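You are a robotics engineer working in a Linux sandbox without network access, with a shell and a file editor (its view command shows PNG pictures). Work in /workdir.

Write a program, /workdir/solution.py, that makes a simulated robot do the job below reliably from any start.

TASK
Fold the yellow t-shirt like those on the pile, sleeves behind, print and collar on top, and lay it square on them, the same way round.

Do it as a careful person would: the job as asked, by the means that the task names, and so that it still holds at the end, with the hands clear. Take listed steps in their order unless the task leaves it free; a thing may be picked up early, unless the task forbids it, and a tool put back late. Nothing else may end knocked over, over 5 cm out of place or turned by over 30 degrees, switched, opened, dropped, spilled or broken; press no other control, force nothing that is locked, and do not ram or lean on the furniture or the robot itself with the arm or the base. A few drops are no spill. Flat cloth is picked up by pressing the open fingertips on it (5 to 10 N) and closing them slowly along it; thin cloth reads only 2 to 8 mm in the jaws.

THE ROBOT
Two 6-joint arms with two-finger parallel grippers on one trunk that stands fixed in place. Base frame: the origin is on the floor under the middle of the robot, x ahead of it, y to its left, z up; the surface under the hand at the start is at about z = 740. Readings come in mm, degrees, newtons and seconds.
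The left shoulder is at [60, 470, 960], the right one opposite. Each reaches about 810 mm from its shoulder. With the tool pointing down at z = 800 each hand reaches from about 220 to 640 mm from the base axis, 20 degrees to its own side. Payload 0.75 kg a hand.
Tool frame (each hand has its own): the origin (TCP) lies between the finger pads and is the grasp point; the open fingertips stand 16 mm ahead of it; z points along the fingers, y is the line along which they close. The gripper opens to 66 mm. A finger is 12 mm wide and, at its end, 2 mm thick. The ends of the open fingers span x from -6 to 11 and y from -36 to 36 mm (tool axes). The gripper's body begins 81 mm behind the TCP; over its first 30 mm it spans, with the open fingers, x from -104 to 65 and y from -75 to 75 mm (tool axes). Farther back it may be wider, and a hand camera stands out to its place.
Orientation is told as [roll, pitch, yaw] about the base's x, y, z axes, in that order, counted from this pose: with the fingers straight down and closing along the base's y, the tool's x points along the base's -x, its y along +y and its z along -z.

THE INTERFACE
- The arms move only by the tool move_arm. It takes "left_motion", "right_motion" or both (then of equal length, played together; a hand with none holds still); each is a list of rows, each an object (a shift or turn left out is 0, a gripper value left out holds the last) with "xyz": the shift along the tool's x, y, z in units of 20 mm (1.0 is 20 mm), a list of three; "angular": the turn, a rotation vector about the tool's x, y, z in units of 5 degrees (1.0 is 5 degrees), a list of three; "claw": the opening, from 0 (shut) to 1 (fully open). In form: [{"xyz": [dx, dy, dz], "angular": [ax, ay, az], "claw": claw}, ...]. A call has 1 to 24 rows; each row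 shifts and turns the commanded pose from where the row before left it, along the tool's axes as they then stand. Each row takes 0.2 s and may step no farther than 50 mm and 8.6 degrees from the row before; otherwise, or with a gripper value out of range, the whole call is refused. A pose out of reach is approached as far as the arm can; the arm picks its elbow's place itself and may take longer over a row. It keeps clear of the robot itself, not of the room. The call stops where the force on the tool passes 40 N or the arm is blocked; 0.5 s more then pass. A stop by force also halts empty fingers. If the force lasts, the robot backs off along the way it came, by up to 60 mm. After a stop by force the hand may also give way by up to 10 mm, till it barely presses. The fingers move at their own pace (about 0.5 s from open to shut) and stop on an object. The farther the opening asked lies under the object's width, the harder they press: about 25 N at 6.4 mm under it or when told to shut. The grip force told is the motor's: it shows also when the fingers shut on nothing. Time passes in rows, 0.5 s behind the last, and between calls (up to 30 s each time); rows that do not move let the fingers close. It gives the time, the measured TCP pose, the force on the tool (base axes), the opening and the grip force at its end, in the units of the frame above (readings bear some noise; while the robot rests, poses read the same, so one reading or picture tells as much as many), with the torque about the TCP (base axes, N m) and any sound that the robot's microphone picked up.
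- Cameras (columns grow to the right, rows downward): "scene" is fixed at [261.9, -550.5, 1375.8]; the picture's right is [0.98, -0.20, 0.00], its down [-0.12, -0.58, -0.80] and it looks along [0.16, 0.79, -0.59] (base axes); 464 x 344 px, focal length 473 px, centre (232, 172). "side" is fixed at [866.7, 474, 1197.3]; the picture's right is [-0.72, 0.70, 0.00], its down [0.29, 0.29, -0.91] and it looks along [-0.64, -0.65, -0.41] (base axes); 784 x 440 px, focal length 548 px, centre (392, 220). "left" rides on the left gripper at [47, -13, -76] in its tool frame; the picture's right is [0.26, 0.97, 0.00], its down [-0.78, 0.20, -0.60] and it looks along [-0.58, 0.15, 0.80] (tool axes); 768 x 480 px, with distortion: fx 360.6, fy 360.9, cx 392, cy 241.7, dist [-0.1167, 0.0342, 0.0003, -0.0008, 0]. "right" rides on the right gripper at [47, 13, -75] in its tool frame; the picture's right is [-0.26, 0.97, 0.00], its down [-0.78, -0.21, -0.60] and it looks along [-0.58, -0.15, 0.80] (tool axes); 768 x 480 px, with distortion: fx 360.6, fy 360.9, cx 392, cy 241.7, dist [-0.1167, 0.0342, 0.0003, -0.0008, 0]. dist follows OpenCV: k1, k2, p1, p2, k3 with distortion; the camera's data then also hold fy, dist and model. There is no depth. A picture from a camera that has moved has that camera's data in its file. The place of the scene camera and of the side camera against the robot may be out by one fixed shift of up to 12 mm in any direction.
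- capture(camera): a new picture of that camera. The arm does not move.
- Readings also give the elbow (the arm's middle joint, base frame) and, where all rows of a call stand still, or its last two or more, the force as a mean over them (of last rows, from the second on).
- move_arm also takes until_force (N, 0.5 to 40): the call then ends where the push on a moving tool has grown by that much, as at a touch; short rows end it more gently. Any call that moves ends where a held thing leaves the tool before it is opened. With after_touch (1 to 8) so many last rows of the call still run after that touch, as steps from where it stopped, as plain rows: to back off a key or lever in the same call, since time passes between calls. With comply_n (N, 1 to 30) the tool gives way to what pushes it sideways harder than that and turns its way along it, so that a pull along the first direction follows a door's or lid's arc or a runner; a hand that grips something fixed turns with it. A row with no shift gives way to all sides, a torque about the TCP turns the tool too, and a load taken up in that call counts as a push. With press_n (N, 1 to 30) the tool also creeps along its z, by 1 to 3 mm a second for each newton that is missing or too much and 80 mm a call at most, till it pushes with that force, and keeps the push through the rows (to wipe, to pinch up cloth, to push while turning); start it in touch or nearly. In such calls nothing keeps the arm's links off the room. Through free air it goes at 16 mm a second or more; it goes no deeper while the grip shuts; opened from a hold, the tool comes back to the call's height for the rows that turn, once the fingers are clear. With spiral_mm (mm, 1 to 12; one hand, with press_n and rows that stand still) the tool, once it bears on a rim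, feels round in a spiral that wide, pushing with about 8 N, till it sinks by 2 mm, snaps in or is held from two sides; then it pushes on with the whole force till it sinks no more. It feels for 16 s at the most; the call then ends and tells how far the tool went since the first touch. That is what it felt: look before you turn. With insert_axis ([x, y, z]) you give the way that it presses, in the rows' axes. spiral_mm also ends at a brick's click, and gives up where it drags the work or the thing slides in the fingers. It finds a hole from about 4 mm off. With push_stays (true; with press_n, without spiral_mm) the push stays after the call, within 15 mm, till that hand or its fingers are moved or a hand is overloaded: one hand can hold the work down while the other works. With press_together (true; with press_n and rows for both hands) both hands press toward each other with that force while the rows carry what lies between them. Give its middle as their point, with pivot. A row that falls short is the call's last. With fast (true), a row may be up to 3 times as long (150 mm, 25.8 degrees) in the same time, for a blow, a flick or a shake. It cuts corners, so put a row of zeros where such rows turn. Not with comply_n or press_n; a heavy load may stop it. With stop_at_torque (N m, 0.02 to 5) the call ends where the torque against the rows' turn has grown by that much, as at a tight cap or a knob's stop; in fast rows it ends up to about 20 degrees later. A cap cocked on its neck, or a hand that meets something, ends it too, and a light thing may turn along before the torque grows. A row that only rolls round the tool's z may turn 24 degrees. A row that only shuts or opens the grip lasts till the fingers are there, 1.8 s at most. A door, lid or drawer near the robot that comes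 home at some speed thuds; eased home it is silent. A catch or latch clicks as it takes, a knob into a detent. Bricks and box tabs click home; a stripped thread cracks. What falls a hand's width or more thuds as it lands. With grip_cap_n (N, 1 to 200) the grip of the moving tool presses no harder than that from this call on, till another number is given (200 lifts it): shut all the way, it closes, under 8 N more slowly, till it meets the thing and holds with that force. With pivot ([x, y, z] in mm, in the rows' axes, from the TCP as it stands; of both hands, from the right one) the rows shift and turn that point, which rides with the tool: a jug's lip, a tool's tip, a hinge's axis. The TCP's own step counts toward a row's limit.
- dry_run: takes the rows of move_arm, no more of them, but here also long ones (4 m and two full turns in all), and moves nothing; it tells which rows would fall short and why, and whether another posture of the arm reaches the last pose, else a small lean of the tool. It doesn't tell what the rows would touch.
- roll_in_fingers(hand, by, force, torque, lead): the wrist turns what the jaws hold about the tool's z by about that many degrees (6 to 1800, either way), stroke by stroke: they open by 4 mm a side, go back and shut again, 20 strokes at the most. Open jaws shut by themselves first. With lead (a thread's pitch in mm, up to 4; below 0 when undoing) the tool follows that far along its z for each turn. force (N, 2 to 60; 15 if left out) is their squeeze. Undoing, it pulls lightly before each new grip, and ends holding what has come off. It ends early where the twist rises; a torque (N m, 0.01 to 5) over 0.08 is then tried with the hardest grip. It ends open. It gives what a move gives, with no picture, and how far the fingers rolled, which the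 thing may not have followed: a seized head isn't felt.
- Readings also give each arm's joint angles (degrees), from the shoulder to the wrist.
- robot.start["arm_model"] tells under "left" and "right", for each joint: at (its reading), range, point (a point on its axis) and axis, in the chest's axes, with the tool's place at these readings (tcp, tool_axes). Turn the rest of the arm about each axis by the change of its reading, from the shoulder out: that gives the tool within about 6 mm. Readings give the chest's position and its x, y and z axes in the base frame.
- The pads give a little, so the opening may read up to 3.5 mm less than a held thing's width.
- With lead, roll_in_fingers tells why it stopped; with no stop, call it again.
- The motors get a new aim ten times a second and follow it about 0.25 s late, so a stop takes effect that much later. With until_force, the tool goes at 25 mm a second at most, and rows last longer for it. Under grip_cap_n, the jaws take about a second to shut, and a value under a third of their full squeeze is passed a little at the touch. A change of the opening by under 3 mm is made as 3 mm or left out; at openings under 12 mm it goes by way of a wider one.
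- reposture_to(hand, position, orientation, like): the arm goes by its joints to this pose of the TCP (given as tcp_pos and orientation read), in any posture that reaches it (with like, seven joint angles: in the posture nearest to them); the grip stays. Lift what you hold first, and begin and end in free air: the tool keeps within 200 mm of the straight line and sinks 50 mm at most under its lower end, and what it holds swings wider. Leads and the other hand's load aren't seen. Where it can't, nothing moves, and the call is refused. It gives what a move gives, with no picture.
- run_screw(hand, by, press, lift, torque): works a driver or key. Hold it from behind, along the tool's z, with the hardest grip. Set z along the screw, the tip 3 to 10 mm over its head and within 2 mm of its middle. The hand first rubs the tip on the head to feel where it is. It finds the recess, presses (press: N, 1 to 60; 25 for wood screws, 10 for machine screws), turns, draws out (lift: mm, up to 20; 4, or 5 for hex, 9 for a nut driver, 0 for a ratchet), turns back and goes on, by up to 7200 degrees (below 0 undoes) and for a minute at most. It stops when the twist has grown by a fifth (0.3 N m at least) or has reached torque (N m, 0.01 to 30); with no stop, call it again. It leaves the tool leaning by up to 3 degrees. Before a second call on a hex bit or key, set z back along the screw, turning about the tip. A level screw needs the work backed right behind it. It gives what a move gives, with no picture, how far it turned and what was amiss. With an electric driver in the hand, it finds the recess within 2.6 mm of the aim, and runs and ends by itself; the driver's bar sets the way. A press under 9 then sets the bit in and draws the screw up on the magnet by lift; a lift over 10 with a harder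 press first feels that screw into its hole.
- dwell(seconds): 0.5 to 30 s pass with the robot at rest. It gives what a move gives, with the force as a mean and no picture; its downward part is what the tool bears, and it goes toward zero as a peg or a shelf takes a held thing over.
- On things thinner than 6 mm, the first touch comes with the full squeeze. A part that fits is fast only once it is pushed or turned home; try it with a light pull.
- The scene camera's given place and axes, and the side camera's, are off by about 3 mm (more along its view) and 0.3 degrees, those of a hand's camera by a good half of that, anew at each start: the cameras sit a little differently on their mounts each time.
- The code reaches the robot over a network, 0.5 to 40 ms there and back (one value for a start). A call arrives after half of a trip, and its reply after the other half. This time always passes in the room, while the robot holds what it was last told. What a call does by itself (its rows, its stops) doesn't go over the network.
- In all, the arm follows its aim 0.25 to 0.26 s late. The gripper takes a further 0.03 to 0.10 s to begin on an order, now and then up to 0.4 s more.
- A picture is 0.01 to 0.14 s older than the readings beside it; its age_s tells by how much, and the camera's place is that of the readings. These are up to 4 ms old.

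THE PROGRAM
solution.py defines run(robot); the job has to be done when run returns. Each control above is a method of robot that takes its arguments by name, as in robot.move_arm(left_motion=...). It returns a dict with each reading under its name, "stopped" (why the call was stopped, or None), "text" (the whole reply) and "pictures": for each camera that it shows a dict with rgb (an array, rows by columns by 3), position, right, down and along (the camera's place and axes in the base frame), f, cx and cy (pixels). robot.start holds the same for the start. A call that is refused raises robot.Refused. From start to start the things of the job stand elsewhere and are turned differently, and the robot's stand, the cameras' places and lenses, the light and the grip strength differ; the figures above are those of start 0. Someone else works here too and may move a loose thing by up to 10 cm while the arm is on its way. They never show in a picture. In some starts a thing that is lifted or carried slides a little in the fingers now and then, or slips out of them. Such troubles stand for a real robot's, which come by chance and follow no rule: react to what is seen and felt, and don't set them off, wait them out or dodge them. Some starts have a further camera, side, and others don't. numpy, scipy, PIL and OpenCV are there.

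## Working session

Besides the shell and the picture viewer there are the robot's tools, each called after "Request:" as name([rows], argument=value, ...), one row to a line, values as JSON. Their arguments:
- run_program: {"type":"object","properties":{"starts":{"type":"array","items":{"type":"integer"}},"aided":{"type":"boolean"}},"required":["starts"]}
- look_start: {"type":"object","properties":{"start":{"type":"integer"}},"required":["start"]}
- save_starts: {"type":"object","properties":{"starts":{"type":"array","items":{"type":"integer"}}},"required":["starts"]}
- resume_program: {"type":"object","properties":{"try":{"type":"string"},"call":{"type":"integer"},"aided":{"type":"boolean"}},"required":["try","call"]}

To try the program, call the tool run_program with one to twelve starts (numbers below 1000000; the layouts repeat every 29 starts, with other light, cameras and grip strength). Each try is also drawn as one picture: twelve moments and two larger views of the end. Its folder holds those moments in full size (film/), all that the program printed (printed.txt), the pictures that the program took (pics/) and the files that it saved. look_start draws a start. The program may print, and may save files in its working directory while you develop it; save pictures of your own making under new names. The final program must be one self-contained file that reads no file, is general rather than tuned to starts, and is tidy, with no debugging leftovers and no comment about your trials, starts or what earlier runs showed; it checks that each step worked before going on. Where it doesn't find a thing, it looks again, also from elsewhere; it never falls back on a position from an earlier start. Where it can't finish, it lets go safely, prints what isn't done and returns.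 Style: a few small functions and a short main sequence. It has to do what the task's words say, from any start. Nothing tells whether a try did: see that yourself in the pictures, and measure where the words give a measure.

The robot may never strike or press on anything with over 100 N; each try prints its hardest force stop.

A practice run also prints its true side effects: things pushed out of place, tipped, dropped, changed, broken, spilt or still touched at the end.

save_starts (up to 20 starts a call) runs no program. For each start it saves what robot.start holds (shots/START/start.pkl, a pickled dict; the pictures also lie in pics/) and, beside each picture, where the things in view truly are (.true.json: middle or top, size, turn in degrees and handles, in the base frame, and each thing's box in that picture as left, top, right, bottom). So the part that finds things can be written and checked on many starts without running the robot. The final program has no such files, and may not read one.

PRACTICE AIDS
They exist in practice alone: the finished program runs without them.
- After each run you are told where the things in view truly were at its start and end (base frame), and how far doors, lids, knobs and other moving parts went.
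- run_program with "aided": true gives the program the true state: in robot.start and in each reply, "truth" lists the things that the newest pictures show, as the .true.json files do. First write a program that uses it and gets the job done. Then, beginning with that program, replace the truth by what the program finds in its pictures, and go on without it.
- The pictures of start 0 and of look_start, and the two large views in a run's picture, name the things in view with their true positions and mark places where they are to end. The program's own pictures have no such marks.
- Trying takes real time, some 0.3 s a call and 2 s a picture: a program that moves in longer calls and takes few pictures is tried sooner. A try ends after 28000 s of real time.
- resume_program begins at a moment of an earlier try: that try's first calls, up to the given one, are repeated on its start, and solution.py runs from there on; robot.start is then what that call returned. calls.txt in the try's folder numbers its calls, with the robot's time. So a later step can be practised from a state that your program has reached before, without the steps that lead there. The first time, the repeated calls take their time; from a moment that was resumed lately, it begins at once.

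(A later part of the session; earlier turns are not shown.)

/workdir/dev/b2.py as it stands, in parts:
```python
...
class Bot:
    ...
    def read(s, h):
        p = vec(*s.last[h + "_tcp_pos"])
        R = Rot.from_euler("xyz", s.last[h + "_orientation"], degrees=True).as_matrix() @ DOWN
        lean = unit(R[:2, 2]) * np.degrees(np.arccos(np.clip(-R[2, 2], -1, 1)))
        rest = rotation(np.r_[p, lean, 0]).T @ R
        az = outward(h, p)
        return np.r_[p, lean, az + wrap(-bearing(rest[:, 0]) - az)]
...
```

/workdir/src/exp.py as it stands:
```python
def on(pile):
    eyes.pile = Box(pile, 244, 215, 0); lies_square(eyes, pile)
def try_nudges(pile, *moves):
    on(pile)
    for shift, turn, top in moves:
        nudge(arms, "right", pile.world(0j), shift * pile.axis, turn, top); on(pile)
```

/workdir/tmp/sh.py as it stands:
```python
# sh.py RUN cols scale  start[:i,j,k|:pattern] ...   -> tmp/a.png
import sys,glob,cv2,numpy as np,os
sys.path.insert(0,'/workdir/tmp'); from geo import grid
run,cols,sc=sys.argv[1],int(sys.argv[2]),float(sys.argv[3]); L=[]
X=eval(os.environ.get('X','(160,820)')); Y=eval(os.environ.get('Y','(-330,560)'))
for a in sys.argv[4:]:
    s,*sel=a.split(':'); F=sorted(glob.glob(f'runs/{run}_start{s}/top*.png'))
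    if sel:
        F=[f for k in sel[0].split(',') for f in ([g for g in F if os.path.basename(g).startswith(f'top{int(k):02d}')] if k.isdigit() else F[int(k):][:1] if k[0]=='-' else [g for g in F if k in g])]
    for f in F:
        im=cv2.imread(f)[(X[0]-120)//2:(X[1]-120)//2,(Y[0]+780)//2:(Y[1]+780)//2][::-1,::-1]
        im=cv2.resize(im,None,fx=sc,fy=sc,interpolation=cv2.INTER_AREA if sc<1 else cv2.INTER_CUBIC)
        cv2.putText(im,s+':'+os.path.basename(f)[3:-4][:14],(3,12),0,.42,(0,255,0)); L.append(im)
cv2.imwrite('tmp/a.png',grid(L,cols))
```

View /workdir/tmp/a.png

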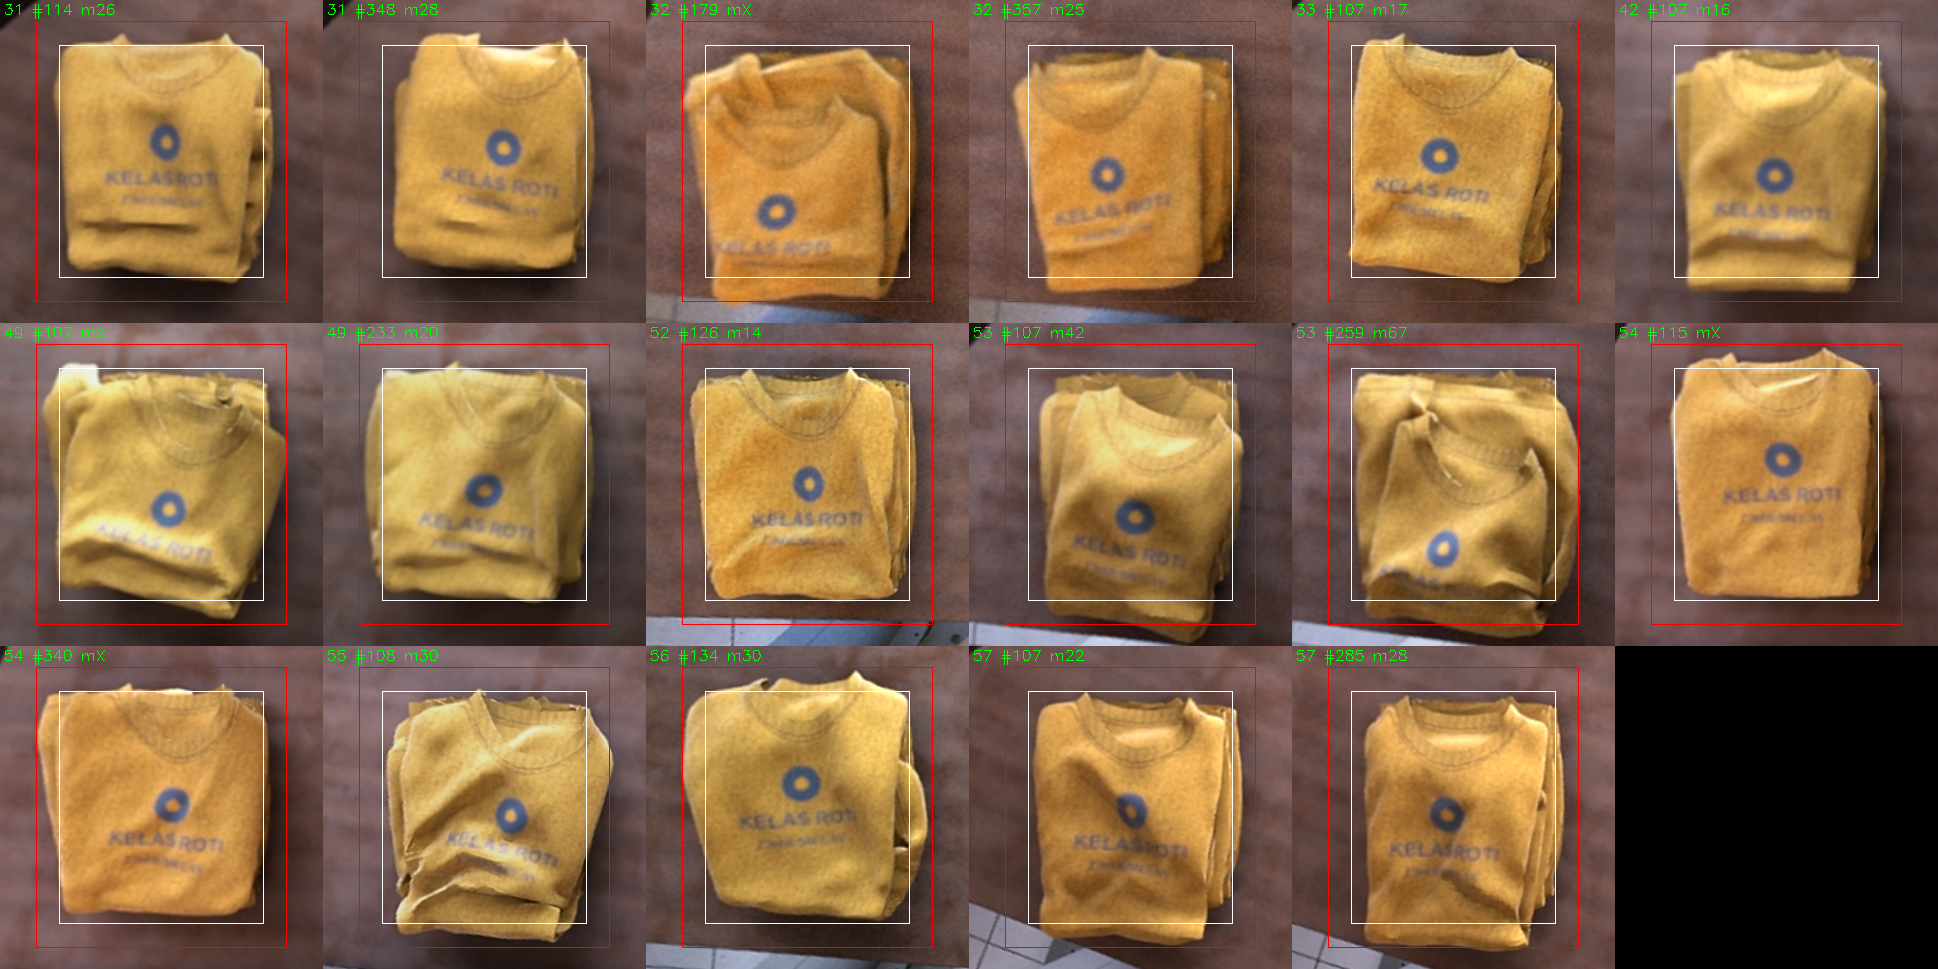

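```bash
cd /workdir; ls runs/055_start48 | grep top | tr '\n' ' '; echo; ls runs/055_start56 | grep top | tr '\n' ' '; python3 - <<'EOF'
import re,subprocess
A=[]
for s in 48,56,55:
    L=open(f'runs/055_start{s}/log.txt').read().split('\n'); K=[]
    for l in L:
        m=re.search(r'LOOK (\d+)',l)
        if m: k=m[1]
        if ' diagonal ' in l: K.append(k)
    A.append(f'{s}:'+','.join(K[1:]))
print(A)
subprocess.run(['python3','tmp/sh.py','055','6','0.72',*A])
EOF
```

```text
top01_None.png top02_lay_out.png top03_spread.png top04_lay_out.png top05_fold_near_side.png top06_fold_near_side.png top07_fold_hem.png top08_stack.png top09_turn_shirt.png top10_turn_shirt.png top11_stack.png top12_slide_pile.png top13_stack.png top14_take_off.png top15_stack.png top16_slide_pile.png top17_None.png top18_lay_out.png top19_spread.png top20_spread.png top21_spread.png top22_spread.png top23_spread.png top24_lay_out.png top25_lay_out.png top26_spread.png top27_lay_out.png top28_lay_out.png top29_spread.png top30_lay_out.png top31_lay_out.png top32_spread.png top33_lay_out.png top34_lay_out.png top35_None.png top36_lay_out.png top37_spread.png top38_lay_out.png top39_lay_out.png top40_spread.png top41_lay_out.png top42_lay_out.png top43_spread.png 
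top01_None.png top02_None.png top03_None.png top04_None.png top05_lay_out.png top06_spread.png top07_lay_out.png top08_fold_near_side.png top09_fold_near_side.png top10_fold_hem.png top11_stack.png top12_stack.png top13_stack.png top14_stack.png top15_turn_shirt.png top16_turn_shirt.png top17_turn_shirt.png top18_stack.png top19_stack.png top20_stack.png top21_stack.png top22_slide_pile.png top23_stack.png top24_misfit.png top25_take_off.png top26_stack.png top27_slide_pile.png top28_slide_pile.png top29_slide_pile.png top30_slide_pile.png top31_None.png top32_None.png top33_None.png top34_None.png top35_lay_out.png top36_spread.png top37_lay_out.png top38_lay_out.png top39_spread.png top40_lay_out.png top41_lay_out.png top42_spread.png top43_lay_out.png top44_lay_out.png top45_spread.png top46_lay_out.png top47_lay_out.png top48_None.png top49_None.png top50_None.png top51_None.png top52_lay_out.png top53_spread.png top54_lay_out.png top55_lay_out.png top56_spread.png top57_lay_out.png top58_lay_out.png top59_spread.png ['48:24,27,30,33,38,41', '56:37,40,43,46,54,57', '55:21,24,27,30,37']
```

View /workdir/tmp/a.png

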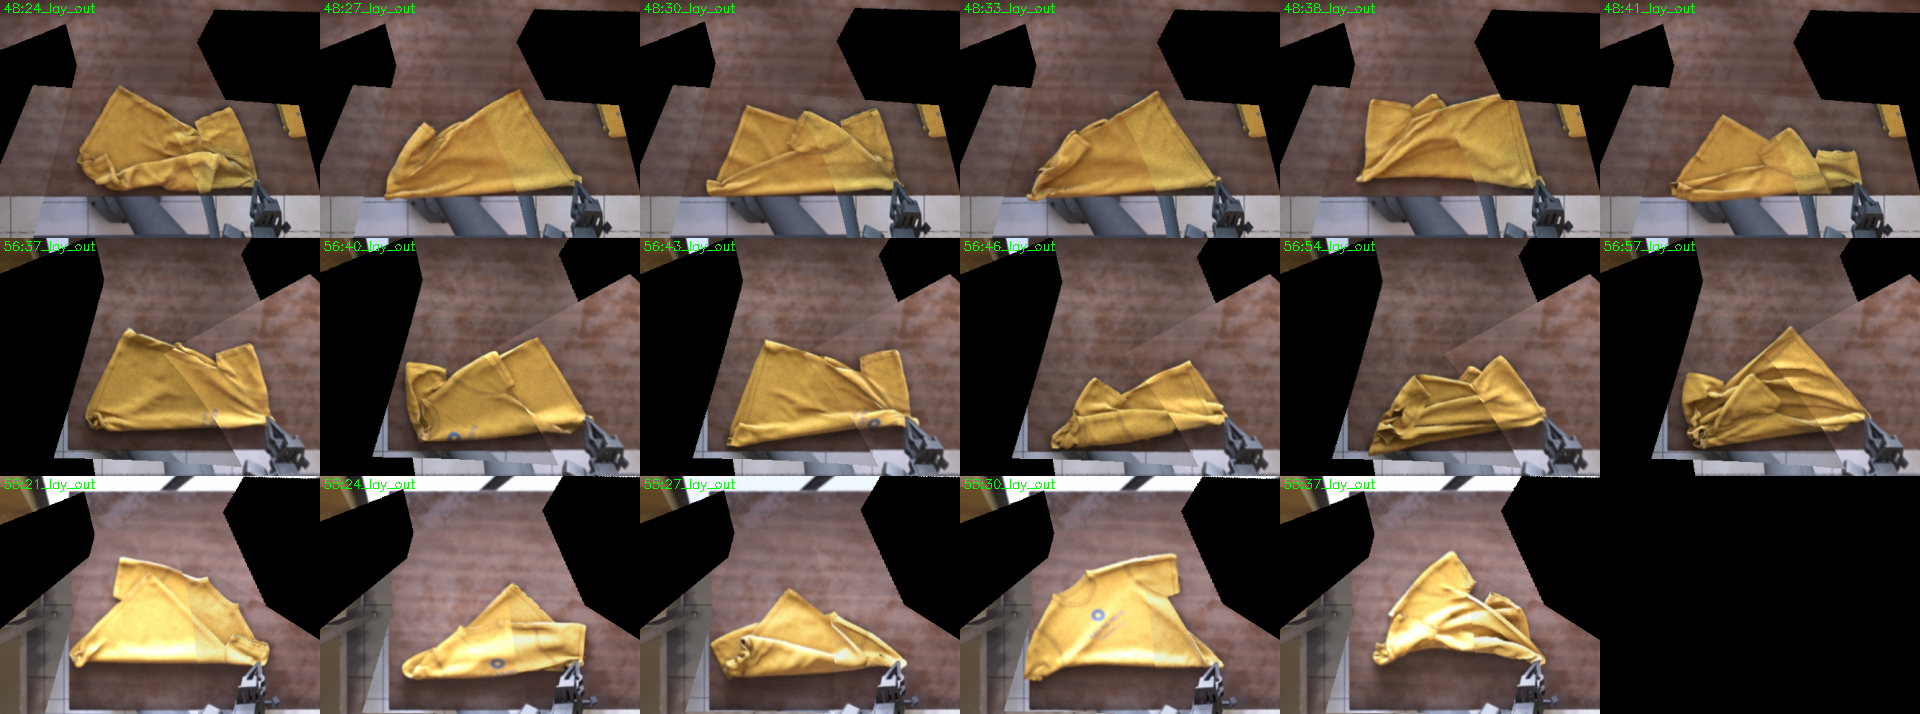

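```bash
cd /workdir; X='(200,700)' Y='(-150,450)' python3 tmp/sh.py 055 7 0.9 48:23,26,29,32,37,40 56:36,39,42,45,53,56 55:20,23,26,29 31:24,25,28,31,34 57:20,23,26 54:21,24,29; ls runs/055_start5[47] | grep spread | tr '\n' ' '
```

```text
top03_spread.png top21_spread.png top24_spread.png top28_spread.png top31_spread.png top49_spread.png top03_spread.png top20_spread.png top23_spread.png top26_spread.png top43_spread.png top46_spread.png 
```

View /workdir/tmp/a.png

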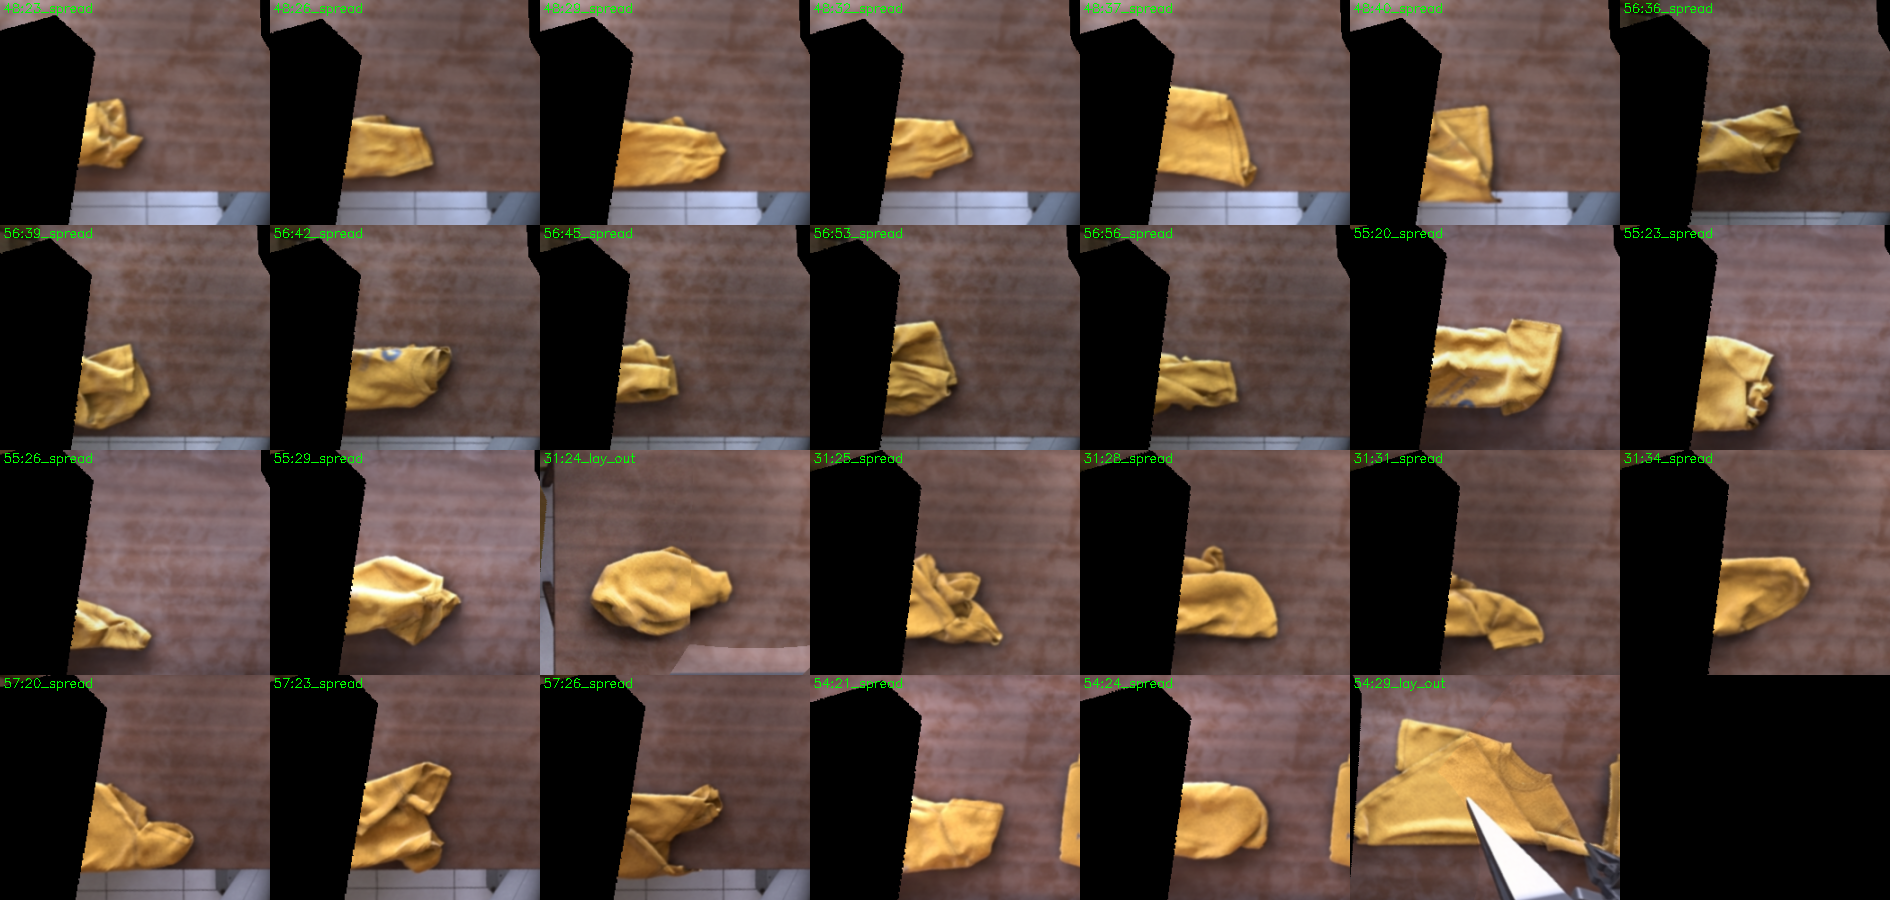

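```bash
cd /workdir; python3 - <<'EOF'
import re,subprocess,os
A=[]
for s in 49,53,55,57,56,31,54,52:
    L=open(f'runs/055_start{s}/log.txt').read().split('\n'); K=[]
    for l in L:
        m=re.search(r'LOOK (\d+)',l)
        if m: k=m[1]
        if ' bundle ' in l or ' strip ' in l: K.append(k)
        if 'STEP lay_on_pile' in l: break
    A.append(f'{s}:'+','.join([K[0],K[1],K[-1]]))
print(A)
subprocess.run(['python3','tmp/sh.py','055','6','1.15',*A],env=dict(os.environ,X='(210,590)',Y='(-110,430)'))
EOF
```

```text
['49:7,9,13', '53:7,9,13', '55:7,9,13', '57:7,9,13', '56:10,15,23', '31:8,11,16', '54:7,9,14', '52:10,15,22']
```

View /workdir/tmp/a.png

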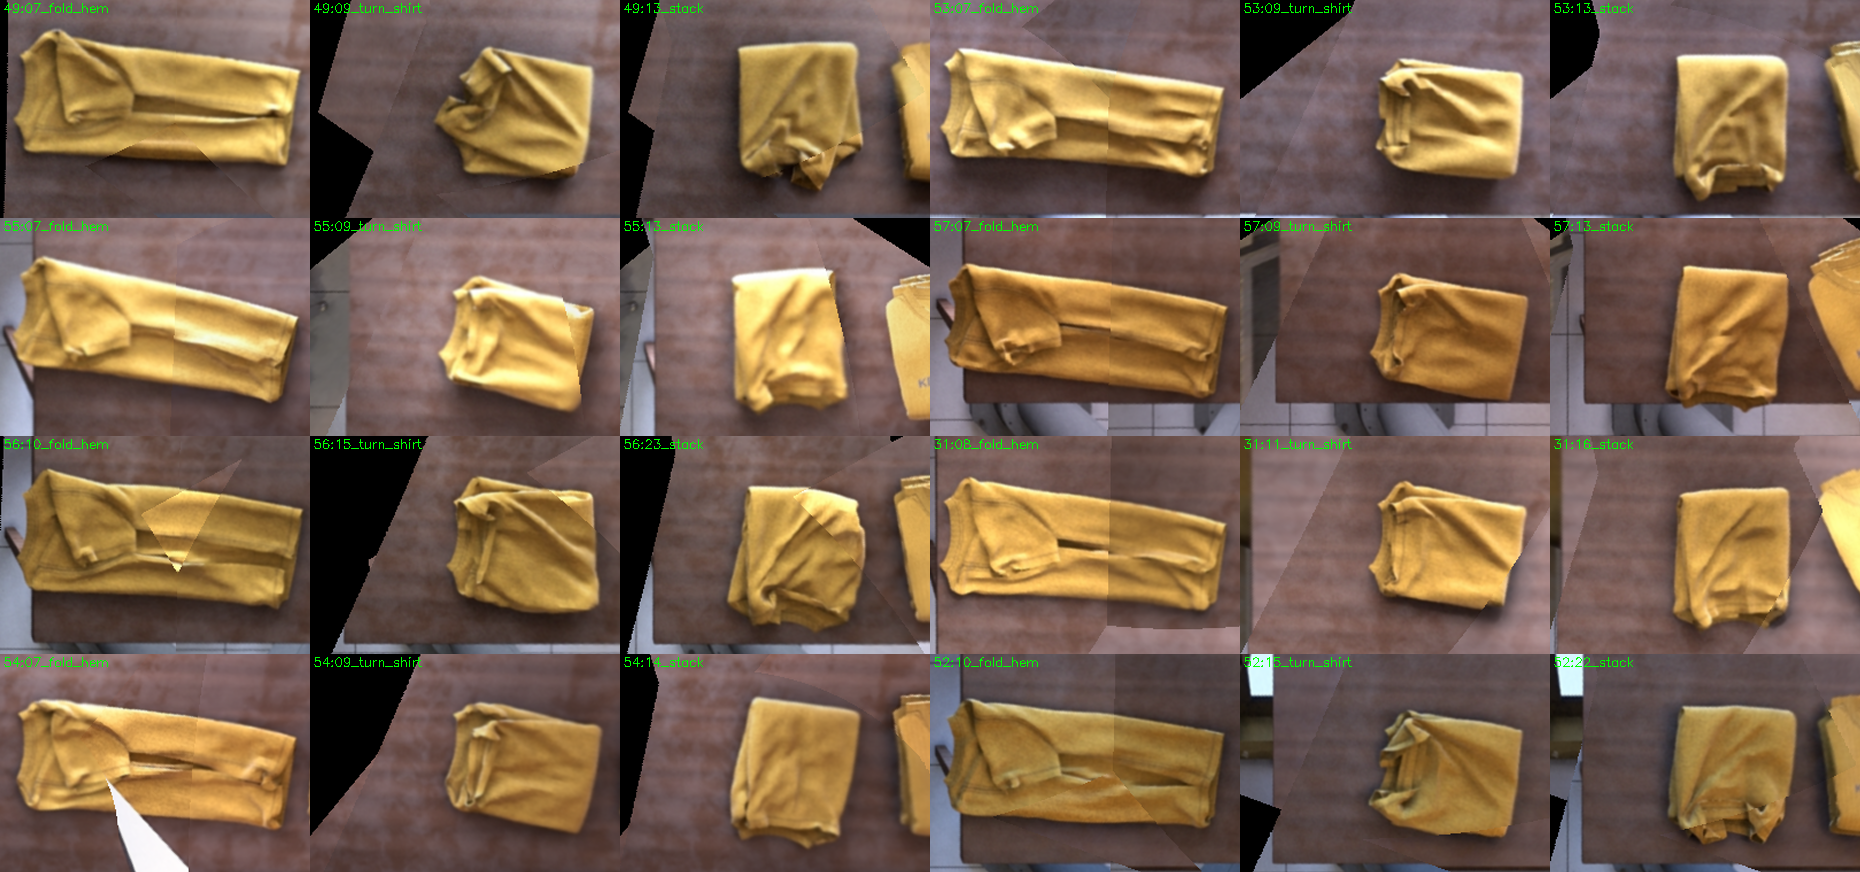

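```bash
cd /workdir; for s in 53 55 57 54; do echo == $s; awk '/STEP lay_on_pile/{f=1} f{print} /STEP misfit/{if(f)exit}' runs/055_start$s/log.txt | cut -c1-130; done; echo; echo == 49; awk '/STEP fold_hem/{f=1} f{print} /STEP stack/{if(f)exit}' runs/055_start49/log.txt | cut -c1-130
```

```text
== 53
156s #94 STEP lay_on_pile
160s #95   . left 9 [476. 173. 849.  -5. -38. -91.] err [-3. -0.  3.] F [-8.  3.  2.] w 52.5
160s #95   . right 9 [476.  51. 849.  -5.  38.  89.] err [-7. -0.  1.] F [-10. -10.   1.] w 52.5
161s #96   . left 2 [476. 173. 787.  -5. -38. -91.] err [ 0. -2.  5.] F [-1.  1.  2.] w 52.5
161s #96   . right 2 [476.  51. 787.  -5.  38.  89.] err [-5.  1. -0.] F [-11. -10.   3.] w 52.5
163s #97   . left 3 [476. 175. 750.  -5. -38. -91.] err [ 1. -6. 13.] F [-7.  4. 13.] w 53.0
163s #97   . right 3 [482.  50. 755.  -1.  40.  89.] err [-1.  8. 12.] F [6. 5. 6.] w 52.0
165s #98   . left 1 [476. 175. 750.  -5. -38. -91.] err [ 5. -8. 14.] F [-4.  2. 10.] w 6.0
165s #98   . right 1 [482.  50. 755.  -1.  40.  89.] err [-2. 10. 13.] F [-4. -4.  8.] w 10.2
169s #99   . left 16 [ 531.  -91. 1043.   32.  -48.  -83.] err [-2. -0. -7.] F [-12.  11.  -4.] w 5.5
169s #99   . right 16 [ 545. -208. 1043.   11.   39.   97.] err [-1.  4. -9.] F [10.  3.  2.] w 9.0
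174s #101   . left 13 [ 290. -118.  807.   24.  -35.  -83.] err [ 5. -3.  7.] F [ 2. -2.  3.] w 5.5
174s #101   . right 13 [ 303. -235.  807.    9.   27.   97.] err [8. 6. 9.] F [4. 1. 6.] w 9.0
180s #102   . left 1 [ 290. -118.  807.   24.  -35.  -83.] err [ 5. -3.  7.] F [-0.  1.  0.] w 15.5
180s #102   . right 1 [ 303. -235.  807.    9.   27.   97.] err [ 9.  7. 10.] F [1. 0. 1.] w 14.0
182s #103   . left 2 [ 274. -120.  815.   24.  -35.  -83.] err [ 3.  2. -9.] F [ 2. -5. -4.] w 14.8
182s #103   . right 2 [ 287. -237.  815.    9.   27.   97.] err [3. 3. 1.] F [ 6.  4. -1.] w 14.2
188s #104   . left 1 [ 274. -120.  815.   24.  -35.  -83.] err [ 4.  3. -9.] F [0. 2. 0.] w 35.8
188s #104   . right 1 [ 287. -237.  815.    9.   27.   97.] err [4. 4. 2.] F [0. 0. 1.] w 36.2
189s #105   . left 4 [ 258. -122.  910.   24.  -35.  -83.] err [  2.   4. -19.] F [ 0.  0. -4.] w 35.8
189s #105   . right 4 [ 272. -239.  910.   16.   40.   97.] err [-1.  3.  3.] F [ 4.  4. -2.] w 36.2
189s #105 STEP misfit
== 55
166s #95 STEP lay_on_pile
170s #96   . left 10 [471. 196. 849.  -8. -38. -88.] err [-4.  1.  2.] F [-7.  3.  2.] w 51.8
170s #96   . right 10 [476.  74. 849.  -5.  43.  87.] err [-4. -2. -5.] F [-11. -11.   1.] w 51.8
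171s #97   . left 2 [471. 196. 787.  -8. -38. -88.] err [-2. -0.  3.] F [-6.  3.  2.] w 51.8
171s #97   . right 2 [476.  74. 787.  -3.  44.  87.] err [0. 0. 4.] F [1. 2. 2.] w 51.8
172s #98   . left 3 [473. 196. 752.  -8. -38. -88.] err [ 0. -4. 12.] F [-7.  3. 12.] w 51.8
172s #98   . right 3 [476.  73. 751.   2.  47.  87.] err [ 7.  3. 15.] F [4. 4. 9.] w 52.2
174s #99   . left 1 [473. 196. 752.  -8. -38. -88.] err [ 3. -6. 13.] F [-7.  3. 10.] w 7.4
174s #99   . right 1 [476.  73. 751.   2.  47.  87.] err [ 4.  6. 15.] F [-3. -1.  9.] w 7.7
178s #100   . left 17 [ 507.  -88. 1043.   28.  -44.  -83.] err [-4. -1. -1.] F [-11.  12.  -5.] w 6.4
178s #100   . right 17 [ 522. -205. 1043.   10.   40.   92.] err [  0.   4. -10.] F [9. 5. 1.] w 7.4
182s #102   . left 13 [ 269. -118.  807.   25.  -35.  -83.] err [ 6. -6. 11.] F [ 1. -2.  2.] w 6.4
182s #102   . right 13 [ 284. -235.  807.    8.   26.   92.] err [10.  1.  9.] F [2. 1. 6.] w 7.4
185s #103   . left 1 [ 269. -118.  807.   25.  -35.  -83.] err [ 5. -6. 10.] F [-1. -1.  0.] w 14.7
185s #103   . right 1 [ 284. -235.  807.    8.   26.   92.] err [ 8. -1.  6.] F [0. 0. 1.] w 13.1
186s #104   . left 2 [ 253. -120.  815.   25.  -35.  -83.] err [ 9.  1. -4.] F [ 3. -8. -3.] w 14.7
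186s #104   . right 2 [ 268. -237.  815.    8.   26.   92.] err [4. 0. 1.] F [ 4.  4. -2.] w 13.4
187s #105   . left 1 [ 253. -120.  815.   25.  -35.  -83.] err [ 9.  1. -4.] F [0. 0. 1.] w 35.8
187s #105   . right 1 [ 268. -237.  815.    8.   26.   92.] err [ 4. -0.  1.] F [ 0. -1. -1.] w 35.5
189s #106   . left 4 [ 237. -122.  910.   25.  -35.  -83.] err [  3.   4. -15.] F [ 0.  1. -4.] w 35.8
189s #106   . right 4 [ 252. -239.  910.   15.   40.   92.] err [ 1. -0.  2.] F [ 2.  3. -1.] w 35.5
189s #106 STEP misfit
== 57
149s #94 STEP lay_on_pile
152s #95   . left 9 [491. 167. 849.  -9. -37. -96.] err [-2.  3.  0.] F [-8.  2.  1.] w 52.0
152s #95   . right 9 [481.  46. 849.  -1.  38.  84.] err [-5. -2. -2.] F [-11.  -8.   0.] w 51.7
153s #96   . left 2 [491. 167. 787.  -9. -37. -96.] err [1. 1. 5.] F [1. 0. 2.] w 52.0
153s #96   . right 2 [481.  46. 787.  -1.  38.  84.] err [-1.  0.  5.] F [-2.  1.  2.] w 51.7
154s #97   . left 3 [490. 166. 750.  -9. -37. -96.] err [ 5. -4. 20.] F [-7.  6. 19.] w 52.7
154s #97   . right 3 [483.  45. 750.  -1.  39.  84.] err [ 1.  5. 17.] F [-9. -8. 13.] w 52.0
157s #98   . left 1 [490. 166. 750.  -9. -37. -96.] err [ 8. -8. 21.] F [-1.  2. 15.] w 8.8
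157s #98   . right 1 [483.  45. 750.  -1.  39.  84.] err [ 4.  6. 18.] F [-4. -3. 10.] w 5.8
160s #99   . left 16 [ 552.  -62. 1043.   38.  -40.  -68.] err [-1.  1. -4.] F [-10.  12.  -3.] w 7.1
160s #99   . right 16 [ 595. -172. 1043.    4.   41.  112.] err [  1.   1. -12.] F [14.  5.  3.] w 5.4
165s #101   . left 13 [ 325. -151.  807.   33.  -28.  -68.] err [7. 1. 6.] F [-1.  8.  4.] w 7.1
165s #101   . right 13 [ 369. -261.  807.    5.   43.  112.] err [3. 3. 9.] F [3. 1. 4.] w 5.4
166s #102   . left 1 [ 325. -151.  807.   33.  -28.  -68.] err [ 5. -0.  4.] F [-1.  4.  2.] w 15.3
166s #102   . right 1 [ 369. -261.  807.    5.   43.  112.] err [1. 3. 7.] F [1. 0. 2.] w 15.3
167s #103   . left 2 [ 310. -157.  815.   33.  -28.  -68.] err [ 7.  3. -3.] F [-0.  9.  1.] w 15.3
167s #103   . right 2 [ 354. -267.  815.    5.   43.  112.] err [0. 3. 0.] F [ 5.  1. -4.] w 14.6
168s #104   . left 1 [ 310. -157.  815.   33.  -28.  -68.] err [ 5.  2. -3.] F [-2.  4.  1.] w 36.0
168s #104   . right 1 [ 354. -267.  815.    5.   43.  112.] err [0. 3. 0.] F [ 3.  1. -3.] w 35.7
170s #105   . left 4 [ 295. -163.  910.   33.  -28.  -68.] err [  3.   3. -21.] F [ 0. -0. -4.] w 36.0
170s #105   . right 4 [ 339. -273.  910.    5.   43.  112.] err [-5.  0. -4.] F [-2.  0. -5.] w 35.7
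170s #105 STEP misfit
== 54
171s #102 STEP lay_on_pile
174s #103   . left 9 [ 499.  166.  849.  -12.  -37. -100.] err [-1.  3.  2.] F [-9.  4.  1.] w 52.1
174s #103   . right 9 [479.  46. 849.   2.  38.  80.] err [-5.  1. -4.] F [-10.  -9.   2.] w 52.1
175s #104   . left 2 [ 499.  166.  787.  -12.  -37. -100.] err [3. 2. 6.] F [-1.  1.  3.] w 52.1
175s #104   . right 2 [479.  46. 787.   2.  38.  80.] err [-2.  5.  2.] F [-2. -1.  2.] w 52.1
176s #105   . left 3 [ 496.  164.  750.  -12.  -37. -100.] err [ 5.  0. 16.] F [-6.  6. 14.] w 52.4
176s #105   . right 3 [481.  42. 754.   2.  38.  80.] err [-1.  6. 10.] F [-9. -7.  9.] w 52.4
182s #106   . left 1 [ 496.  164.  750.  -12.  -37. -100.] err [ 6. -5. 17.] F [-2.  2. 11.] w 7.2
182s #106   . right 1 [481.  42. 754.   2.  38.  80.] err [ 3.  6. 10.] F [-4. -3.  7.] w 7.2
186s #107   . left 16 [ 535.  -95. 1043.   32.  -52.  -90.] err [-2.  2. -4.] F [-8.  8. -1.] w 6.5
186s #107   . right 16 [ 535. -213. 1043.   15.   38.   90.] err [ 3. -0. -9.] F [10.  3.  0.] w 6.1
190s #109   . left 13 [289. -95. 807.  20. -38. -90.] err [9. 0. 8.] F [ 2. -1.  3.] w 6.1
190s #109   . right 13 [ 289. -213.  807.   11.   23.   90.] err [6. 3. 6.] F [1. 0. 2.] w 6.5
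196s #110   . left 1 [289. -95. 807.  20. -38. -90.] err [6. 1. 3.] F [-1.  2.  3.] w 15.2
196s #110   . right 1 [ 289. -213.  807.   11.   23.   90.] err [4. 1. 4.] F [-0. -2.  1.] w 15.6
197s #111   . left 2 [273. -95. 815.  20. -38. -90.] err [ 5.  3. -9.] F [ 3. -8. -4.] w 14.8
197s #111   . right 2 [ 273. -213.  815.   12.   24.   90.] err [ 3.  0. -1.] F [ 4.  4. -2.] w 15.2
199s #112   . left 1 [273. -95. 815.  20. -38. -90.] err [ 6.  2. -9.] F [ 0. -3. -0.] w 35.7
199s #112   . right 1 [ 273. -213.  815.   12.   24.   90.] err [ 3.  1. -1.] F [1. 1. 0.] w 36.5
201s #113   . left 4 [257. -95. 910.  20. -38. -90.] err [  3.   5. -16.] F [ 1. -0. -3.] w 35.7
201s #113   . right 4 [ 257. -213.  910.   20.   37.   90.] err [1. 2. 1.] F [2. 4. 0.] w 36.5
201s #113 STEP misfit

== 49
101s #60 STEP fold_hem
103s #61   . left 6 [ 540.  450. 1270.   36.   -2. -162.] err [ 0.  2. -2.] F [-8. -0. -8.] w 66.0
103s #61   . right 6 [ 520. -215. 1270.   39.   22.  189.] err [-0.  0.  0.] F [-8. -5. -8.] w 66.0
103s #64 LOOK 7 fold_hem fix [[-1.45, 1.63, -1.68, 3.37, 0.3, 0.62], [-2.59, -0.48, 2.9, 4.66, -3.86, -7.57], [-0.03, 0.02, -0.05,
103s #64 strip (406+156j) 84.1 (472.4 191.7 13.3) 169.1 210.5
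107s #65   . left 8 [458. -66. 849.  -5. -44. -96.] err [-2.  2. -1.] F [-10.   9.   1.] w 44.0
107s #65   . right 8 [314. -63. 849.   3.  32.  84.] err [5. 0. 8.] F [0. 0. 2.] w 44.0
108s #66   . left 2 [458. -66. 787.  -5. -44. -96.] err [-1. -0.  1.] F [-8.  7.  3.] w 44.0
108s #66   . right 2 [314. -63. 787.   3.  32.  84.] err [6. 1. 7.] F [2. 1. 2.] w 44.0
110s #67   . left 3 [458. -66. 755.  -5. -44. -96.] err [-2. -1.  3.] F [-9.  9.  6.] w 44.0
110s #67   . right 3 [309. -64. 749.   3.  31.  84.] err [ 7.  3. 12.] F [-4. -7.  9.] w 43.8
111s #68   . left 1 [458. -66. 755.  -5. -44. -96.] err [-3. -4.  3.] F [-3.  2.  4.] w 3.2
111s #68   . right 1 [309. -64. 749.   3.  31.  84.] err [10.  3. 11.] F [ 0. -2.  7.] w 4.4
116s #69   . left 22 [484. 123. 800.  -6. -55. -96.] err [-1. -6.  4.] F [ 0. -2.  2.] w 3.2
116s #69   . right 22 [341. 138. 800.   9.  20.  84.] err [ 7. -6. -1.] F [ -6. -14.   2.] w 4.2
117s #70   . left 1 [484. 123. 800.  -6. -55. -96.] err [-1. -6.  4.] F [ 0. -1.  2.] w 36.0
117s #70   . right 1 [341. 138. 800.   9.  20.  84.] err [ 6. -4. -0.] F [0. 1. 2.] w 36.2
119s #71   . left 4 [486. 147. 895.  -6. -55. -96.] err [ -3.  -4. -12.] F [ 2. -1. -4.] w 36.0
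119s #71   . right 4 [344. 162. 895.  13.  30.  84.] err [  4.  -3. -24.] F [ 1.  1. -3.] w 36.2
119s #71 STEP stack
```

```bash
cd /workdir; cat > tmp/reg.py <<'EOF'
import glob,re,sys,numpy as np
np.set_printoptions(suppress=True,precision=1,linewidth=200)
R=[]
for r in sys.argv[1:]:
  for f in sorted(glob.glob(f'runs/{r}_*/log.txt')):
    L=open(f).read().split('\n'); dip=re.search(r"'dip': (\d+)",L[1]); dip=int(dip[1]) if dip else 0
    for i in [i for i,l in enumerate(L) if 'STEP lay_on_pile' in l]:
        pre='\n'.join(L[:i]); b=re.findall(r'bundle \((\S+)\) (\S+) \((\S+) (\S+) (\S+)\)',pre); c=re.findall(r'clear \w+ \(([^)]*)\) (\S+)',pre)[-1]; st=re.findall(r'strip \S+ \S+ \((\S+) (\S+) (\S+)\) (\S+) (\S+)',pre)[-1]
        B=complex(b[-1][0]); ax=np.exp(1j*np.radians(float(b[-1][1]))); Lb=float(b[-1][2]); P=complex(c[0]); pa=np.exp(1j*np.radians(float(c[1])))
        M={'left':[],'right':[]}; res=None
        for l in L[i:]:
            m=re.search(r'\. (\w+) (\d+) \[([^]]*)\] err \[([^]]*)\] F \[([^]]*)\] w (\S+)',l)
            if m: M[m[1]].append(np.r_[np.array(m[3].split()+m[4].split()+m[5].split(),float),float(m[6])])
            if 'on pile' in l: res=l.split('on pile')[1].replace('(',' ').replace(')',' ').split(); break
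            if 'SETBACK' in l: break
        if not res or res[0]=='None': continue
        o=[]
        for h in M:
            k=[j for j,q in enumerate(M[h]) if q[12]<12]; k=[j for j in k if M[h][j][2]<800][-1]; a=M[h][k]; e=M[h][k+2]
            zb=(complex(a[0]+a[6],a[1]+a[7])-B)/ax; ze=(complex(e[0]+e[6],e[1]+e[7])-P)/pa
            o+= [zb.real+Lb/2,zb.imag,M[h][k+1][12],ze.real,ze.imag]
        ring=complex(res[0]); row=[dip,float(st[0]),float(b[-len(b) if False else -1][2]),*o,ring.real,ring.imag,float(res[2]),float(res[3]),float(res[4]),float(res[5]),float(res[6]),float(res[1])]
        R.append(row); print(f[5:-8].replace('_start',':').ljust(7),' '.join(f'{v:6.1f}' if j in(5,10) else f'{v:4.0f}' for j,v in enumerate(row)))
np.save('tmp/reg.npy',R)
EOF
echo "         dip strip  len |L in  lat      w  end  lat|R in  lat      w  end  lat|ringx   y near  far right left  ang logo"; python3 tmp/reg.py 052 053 055
```

```text
         dip strip  len |L in  lat      w  end  lat|R in  lat      w  end  lat|ringx   y near  far right left  ang logo
052:0      0  464  235   11  -53    4.2 -102   57   12   57    6.3 -103  -58   -1   13  116 -117  134    2  244 -134
052:10     0  462  252    9  -56    3.4 -111   56    7   57    4.9 -112  -56  -18   10  123 -116  129    0  243 -130
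052:11     0  461  230    8  -49    3.3 -102   55   11   58    4.1 -100  -64   24  -14  134 -125  124   -1  245 -115
052:12     0  466  224    8  -53    4.3 -100   58    6   55    6.2  -99  -58    4   -3  124 -116  104   -3  243 -131
052:22     0  467  234    9  -52    6.3 -102   54    6   58    6.0  -99  -60  -14    7  117 -115  114    3  248 -141
052:5      0  470  241   11  -56    5.3 -104   53   11   52    4.6 -106  -58   -1    7  123 -117  110   -4  243 -133
052:6      0  474  244   13  -53    5.3 -107   58   12   56    2.4 -108  -60   27   27  141 -125  133    6  250 -127
052:7      0  478  234   12  -52    6.6 -101   58    8   61    3.5 -102  -62    2    6  122 -119  115   -1  238 -124
052:8      0  475  241   11  -55    6.0 -106   57    7   60    4.5 -103  -62   -2    6  117 -118  116   -2  253 -139
053:1      0  475  233    7  -57    5.5  -97   49   13   53    6.5  -95  -61   11   -9 -139  137 -132  112   -7  -36
053:13     0  461  248    7  -53    3.1 -107   53   12   56    4.2 -105  -59  -13  -15 -140  120 -134  130   -4  -34
053:14     0  476  235    8  -55    5.8  -96   52    9   56    7.0 -101  -61    6   -8 -144  127 -115  108   -3   -5
053:15     0  469  225   11  -55    5.3  -97   51   16   55    4.9  -96  -61   -1  -11 -125  130 -118   94   -4  -26
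053:17     0  459  233    9  -58    4.7  -92   52    4   53    6.2  -95  -61   14  -17 -128  135 -120  112   -7  -17
053:2      0  469  234   17  -53    7.3  -99   53   10   55    5.6  -99  -58   -2  -24 -133  119 -124  104   -4  -26
053:20     0  473  242   11  -55    2.4 -103   51    9   57    5.9 -100  -60    4  -29 -139  136 -132  144  -11  -35
053:21     0  474  251    5  -52    6.6 -106   50   12   58    5.3 -103  -60  -26    8 -151  115 -113  115    4  -22
053:3      0  473  232    7  -53    5.6  -96   51   13   60    4.2  -98  -59   -9   -3 -124  129 -128  123    2  -27
053:4      0  474  235   10  -55    4.5 -100   48   11   56    5.9 -100  -61   16  -18 -138  135 -123  104   -8    6
055:31     9  477  221   12  -57    5.6  -93   53    8   56    5.9  -94  -59   22   -2 -127  131 -116  113   -0    1
055:31     9  473  226   11  -55    7.0  -89   52   11   57    5.0  -92  -59   16  -19 -114  134 -114   96   -2  -22
055:32     9  479  238   13  -52    6.2 -101   55   12   59    5.5  -99  -53  -14   26 -137  117 -114  121    4    9
055:33     5  478  236   13  -56    6.2  -99   52    8   57    5.0  -97  -58    6   16 -128  130 -113  109   -5  -16
055:42     5  476  241   12  -57    6.1 -100   57   11   57    6.1  -99  -55  -14    3 -138  117 -114  110    0  -15
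055:49     5  472  226   12  -55    4.2  -95   58    6   60    6.2  -94  -55   -6    1 -126  127 -112  125   -2  -27
055:52     9  466  237   10  -53    5.1  -94   57   12   58    6.3  -98  -55    2    0 -125  119 -114  122    1   -9
055:53     5  472  237    9  -54    5.5  -98   54    9   53    9.0  -95  -55  -34   -4 -165  116 -116   97   -3  -29
055:53     5  442  266   11  -53    5.5 -108   55   14   53    6.8 -111  -57  -70   11 -163  117 -130  106   -1    1
055:55     9  474  228    9  -55    6.4  -94   50    9   57    7.4  -89  -61  -10  -28 -140  120 -132  103   -3   23
055:56     5  474  243    9  -55    2.8 -100   57   11   58    4.5 -100  -59   26    8 -118  140 -124  131    3  -15
055:57     5  471  238    7  -52    7.1  -96   55    7   55    5.4  -99  -60   -2   -1 -145  118 -116  102   -1   -0
055:57     5  474  243    9  -55    6.8 -101   55   10   52    6.8 -102  -60   -6    9 -151  114 -115   94   -1   -2
```

```bash
cd /workdir; for r in $(ls runs | cut -c1-3 | sort -u | tail -22); do d=$(ls -d runs/${r}_* | head -1); echo "== $r $(ls -d runs/${r}_* | wc -l) $(grep -h '^FOLD' $d/solution.py) | $(grep -h 'inset = ' $d/solution.py | tr -s ' ') | $(grep -h 'end = complex(hem' $d/solution.py | tr -s ' ') | $(grep -ho 'shoulder = .*' $d/solution.py | head -1)"; grep -h ' strip ' runs/${r}_*/log.txt 2>/dev/null | sed 's/.*strip//' | awk '{printf "%s/%s/%s ", $4,$6,$7}' | cut -c1-220; echo; done
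```

```text
== 034 1 FOLD, NEAR_X = 114, 308 |  |  | 

== 035 1 FOLD, NEAR_X = 114, 308 |  |  | 

== 036 1 FOLD, NEAR_X = 114, 308 |  |  | 

== 037 1 FOLD, NEAR_X = 114, 308 |  |  | 

== 038 1 FOLD, NEAR_X = 114, 308 |  |  | 

== 039 1 FOLD, NEAR_X = 114, 308 |  |  | 

== 040 1 FOLD, NEAR_X = 114, 308 |  |  | 

== 041 1 FOLD, NEAR_X = 114, 308 |  |  | 

== 042 1 FOLD, NEAR_X = 114, 308 |  |  | 
215.8// 

== 043 1 FOLD, NEAR_X = 114, 308 |  |  | 
215.7// 

== 044 1 FOLD, NEAR_X = 114, 308 |  |  | 
215.9// 

== 045 1 FOLD, NEAR_X = 114, 308 |  |  | 

== 046 1 FOLD, NEAR_X = 114, 308 |  |  | 
216.8/-98.7/100.4 

== 047 12 FOLD, NEAR_X = 111, 308 |  |  | 
225.7/-83.4/110.5 202.8/-94.5/90.7 206.1/-81.1/85.6 216.9/-85.5/95.6 207.8/-87.6/84.6 202.1/-94.6/82.0 203.1/-100.7/89.6 

== 048 12 FOLD, NEAR_X = 101, 308 |  inset = int(np.interp(z.imag, (40, 110), (5, VAR["near"]))) |  | 
197.2/-93.5/89.4 206.6/-84.1/104.7 186.3/-84.7/89.7 196.0/-90.5/91.1 202.6/-88.7/96.3 187.6/-90.9/98.5 190.7/-94.2/81.3 200.4/-99.2/101.7 189.8/-89.5/84.4 184.7/-87.7/84.9 197.0/-88.4/98.9 192.3/-84.4/90.1 

== 049 1 FOLD, NEAR_X = 101, 308 |  inset = int(np.interp(z.imag, (40, 110), (5, VAR["near"]))) |  | 

== 050 1 FOLD, NEAR_X = 101, 308 |  inset = int(np.interp(z.imag, (40, 110), (5, VAR["near"]))) |  | 

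== 051 1 FOLD, NEAR_X = 101, 308 |  inset = int(np.interp(z.imag, (40, 110), (5, VAR["near"]))) |  | 

== 052 12 FOLD, NEAR_X = 104, 308 |  inset = int(np.interp(z.imag, (40, 110), (5, VAR["near"]))) |  end = complex(hem.real, max(hem.imag - VAR["flap"], VAR["hem"] - half)) | shoulder = frame.local(corners["right"]), 1j * (2 * np.clip(half, 99, 108) - half)
182.6/173.5/192.8 178.5/153.4/190.7 207.1/202.7/212.2 170.4/156.7/183.2 184.9/172.9/193.6 172.8/159.0/189.3 173.1/147.8/189.7 186.5/172.8/200.7 180.1/167.3/198.4 180.0/158.7/191.9 185.7/171.8/194.1 

== 053 12 FOLD, NEAR_X = 104, 308 |  inset = int(np.interp(z.imag, (40, 110), (5, 18))) |  end = complex(hem.real, max(hem.imag - 100, 138 - half)) | shoulder = frame.local(corners["right"]), 1j * (2 * np.clip(half, 99, 108) - half)
180.7/154.9/199.9 178.1/165.4/194.6 177.8/160.6/187.1 187.8/179.4/188.6 194.4/169.7/213.5 180.9/156.5/201.7 177.4/164.3/206.3 188.2/175.5/196.4 168.5/164.4/176.6 187.9/180.4/193.7 185.0/164.0/199.3 

== 054 1 FOLD, NEAR_X = 104, 308 |  inset = int(np.interp(z.imag, (40, 110), (5, 18))) |  end = complex(hem.real, max(hem.imag - 100, 138 - half)) | shoulder = frame.local(corners["right"]), 1j * (2 * np.clip(half, 99, 108) - half)

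== 055 12 FOLD, NEAR_X = 104, 308 |  inset = int(np.interp(z.imag, (40, 110), (5, 18))) |  end = complex(hem.real, max(hem.imag - 100, 138 - half)) | shoulder = frame.local(corners["right"]), 1j * (2 * np.clip(half, 99, 108) - half)
174.6/159.8/190.4 173.0/165.6/186.3 182.0/200.7/178.0 167.9/150.9/183.8 182.0/165.7/195.8 171.9/158.1/185.2 180.0/162.7/190.6 191.7/169.1/210.5 186.2/176.2/198.4 192.5/171.0/197.5 168.6/162.1/183.2 180.4/185.8/178.4 181.
```

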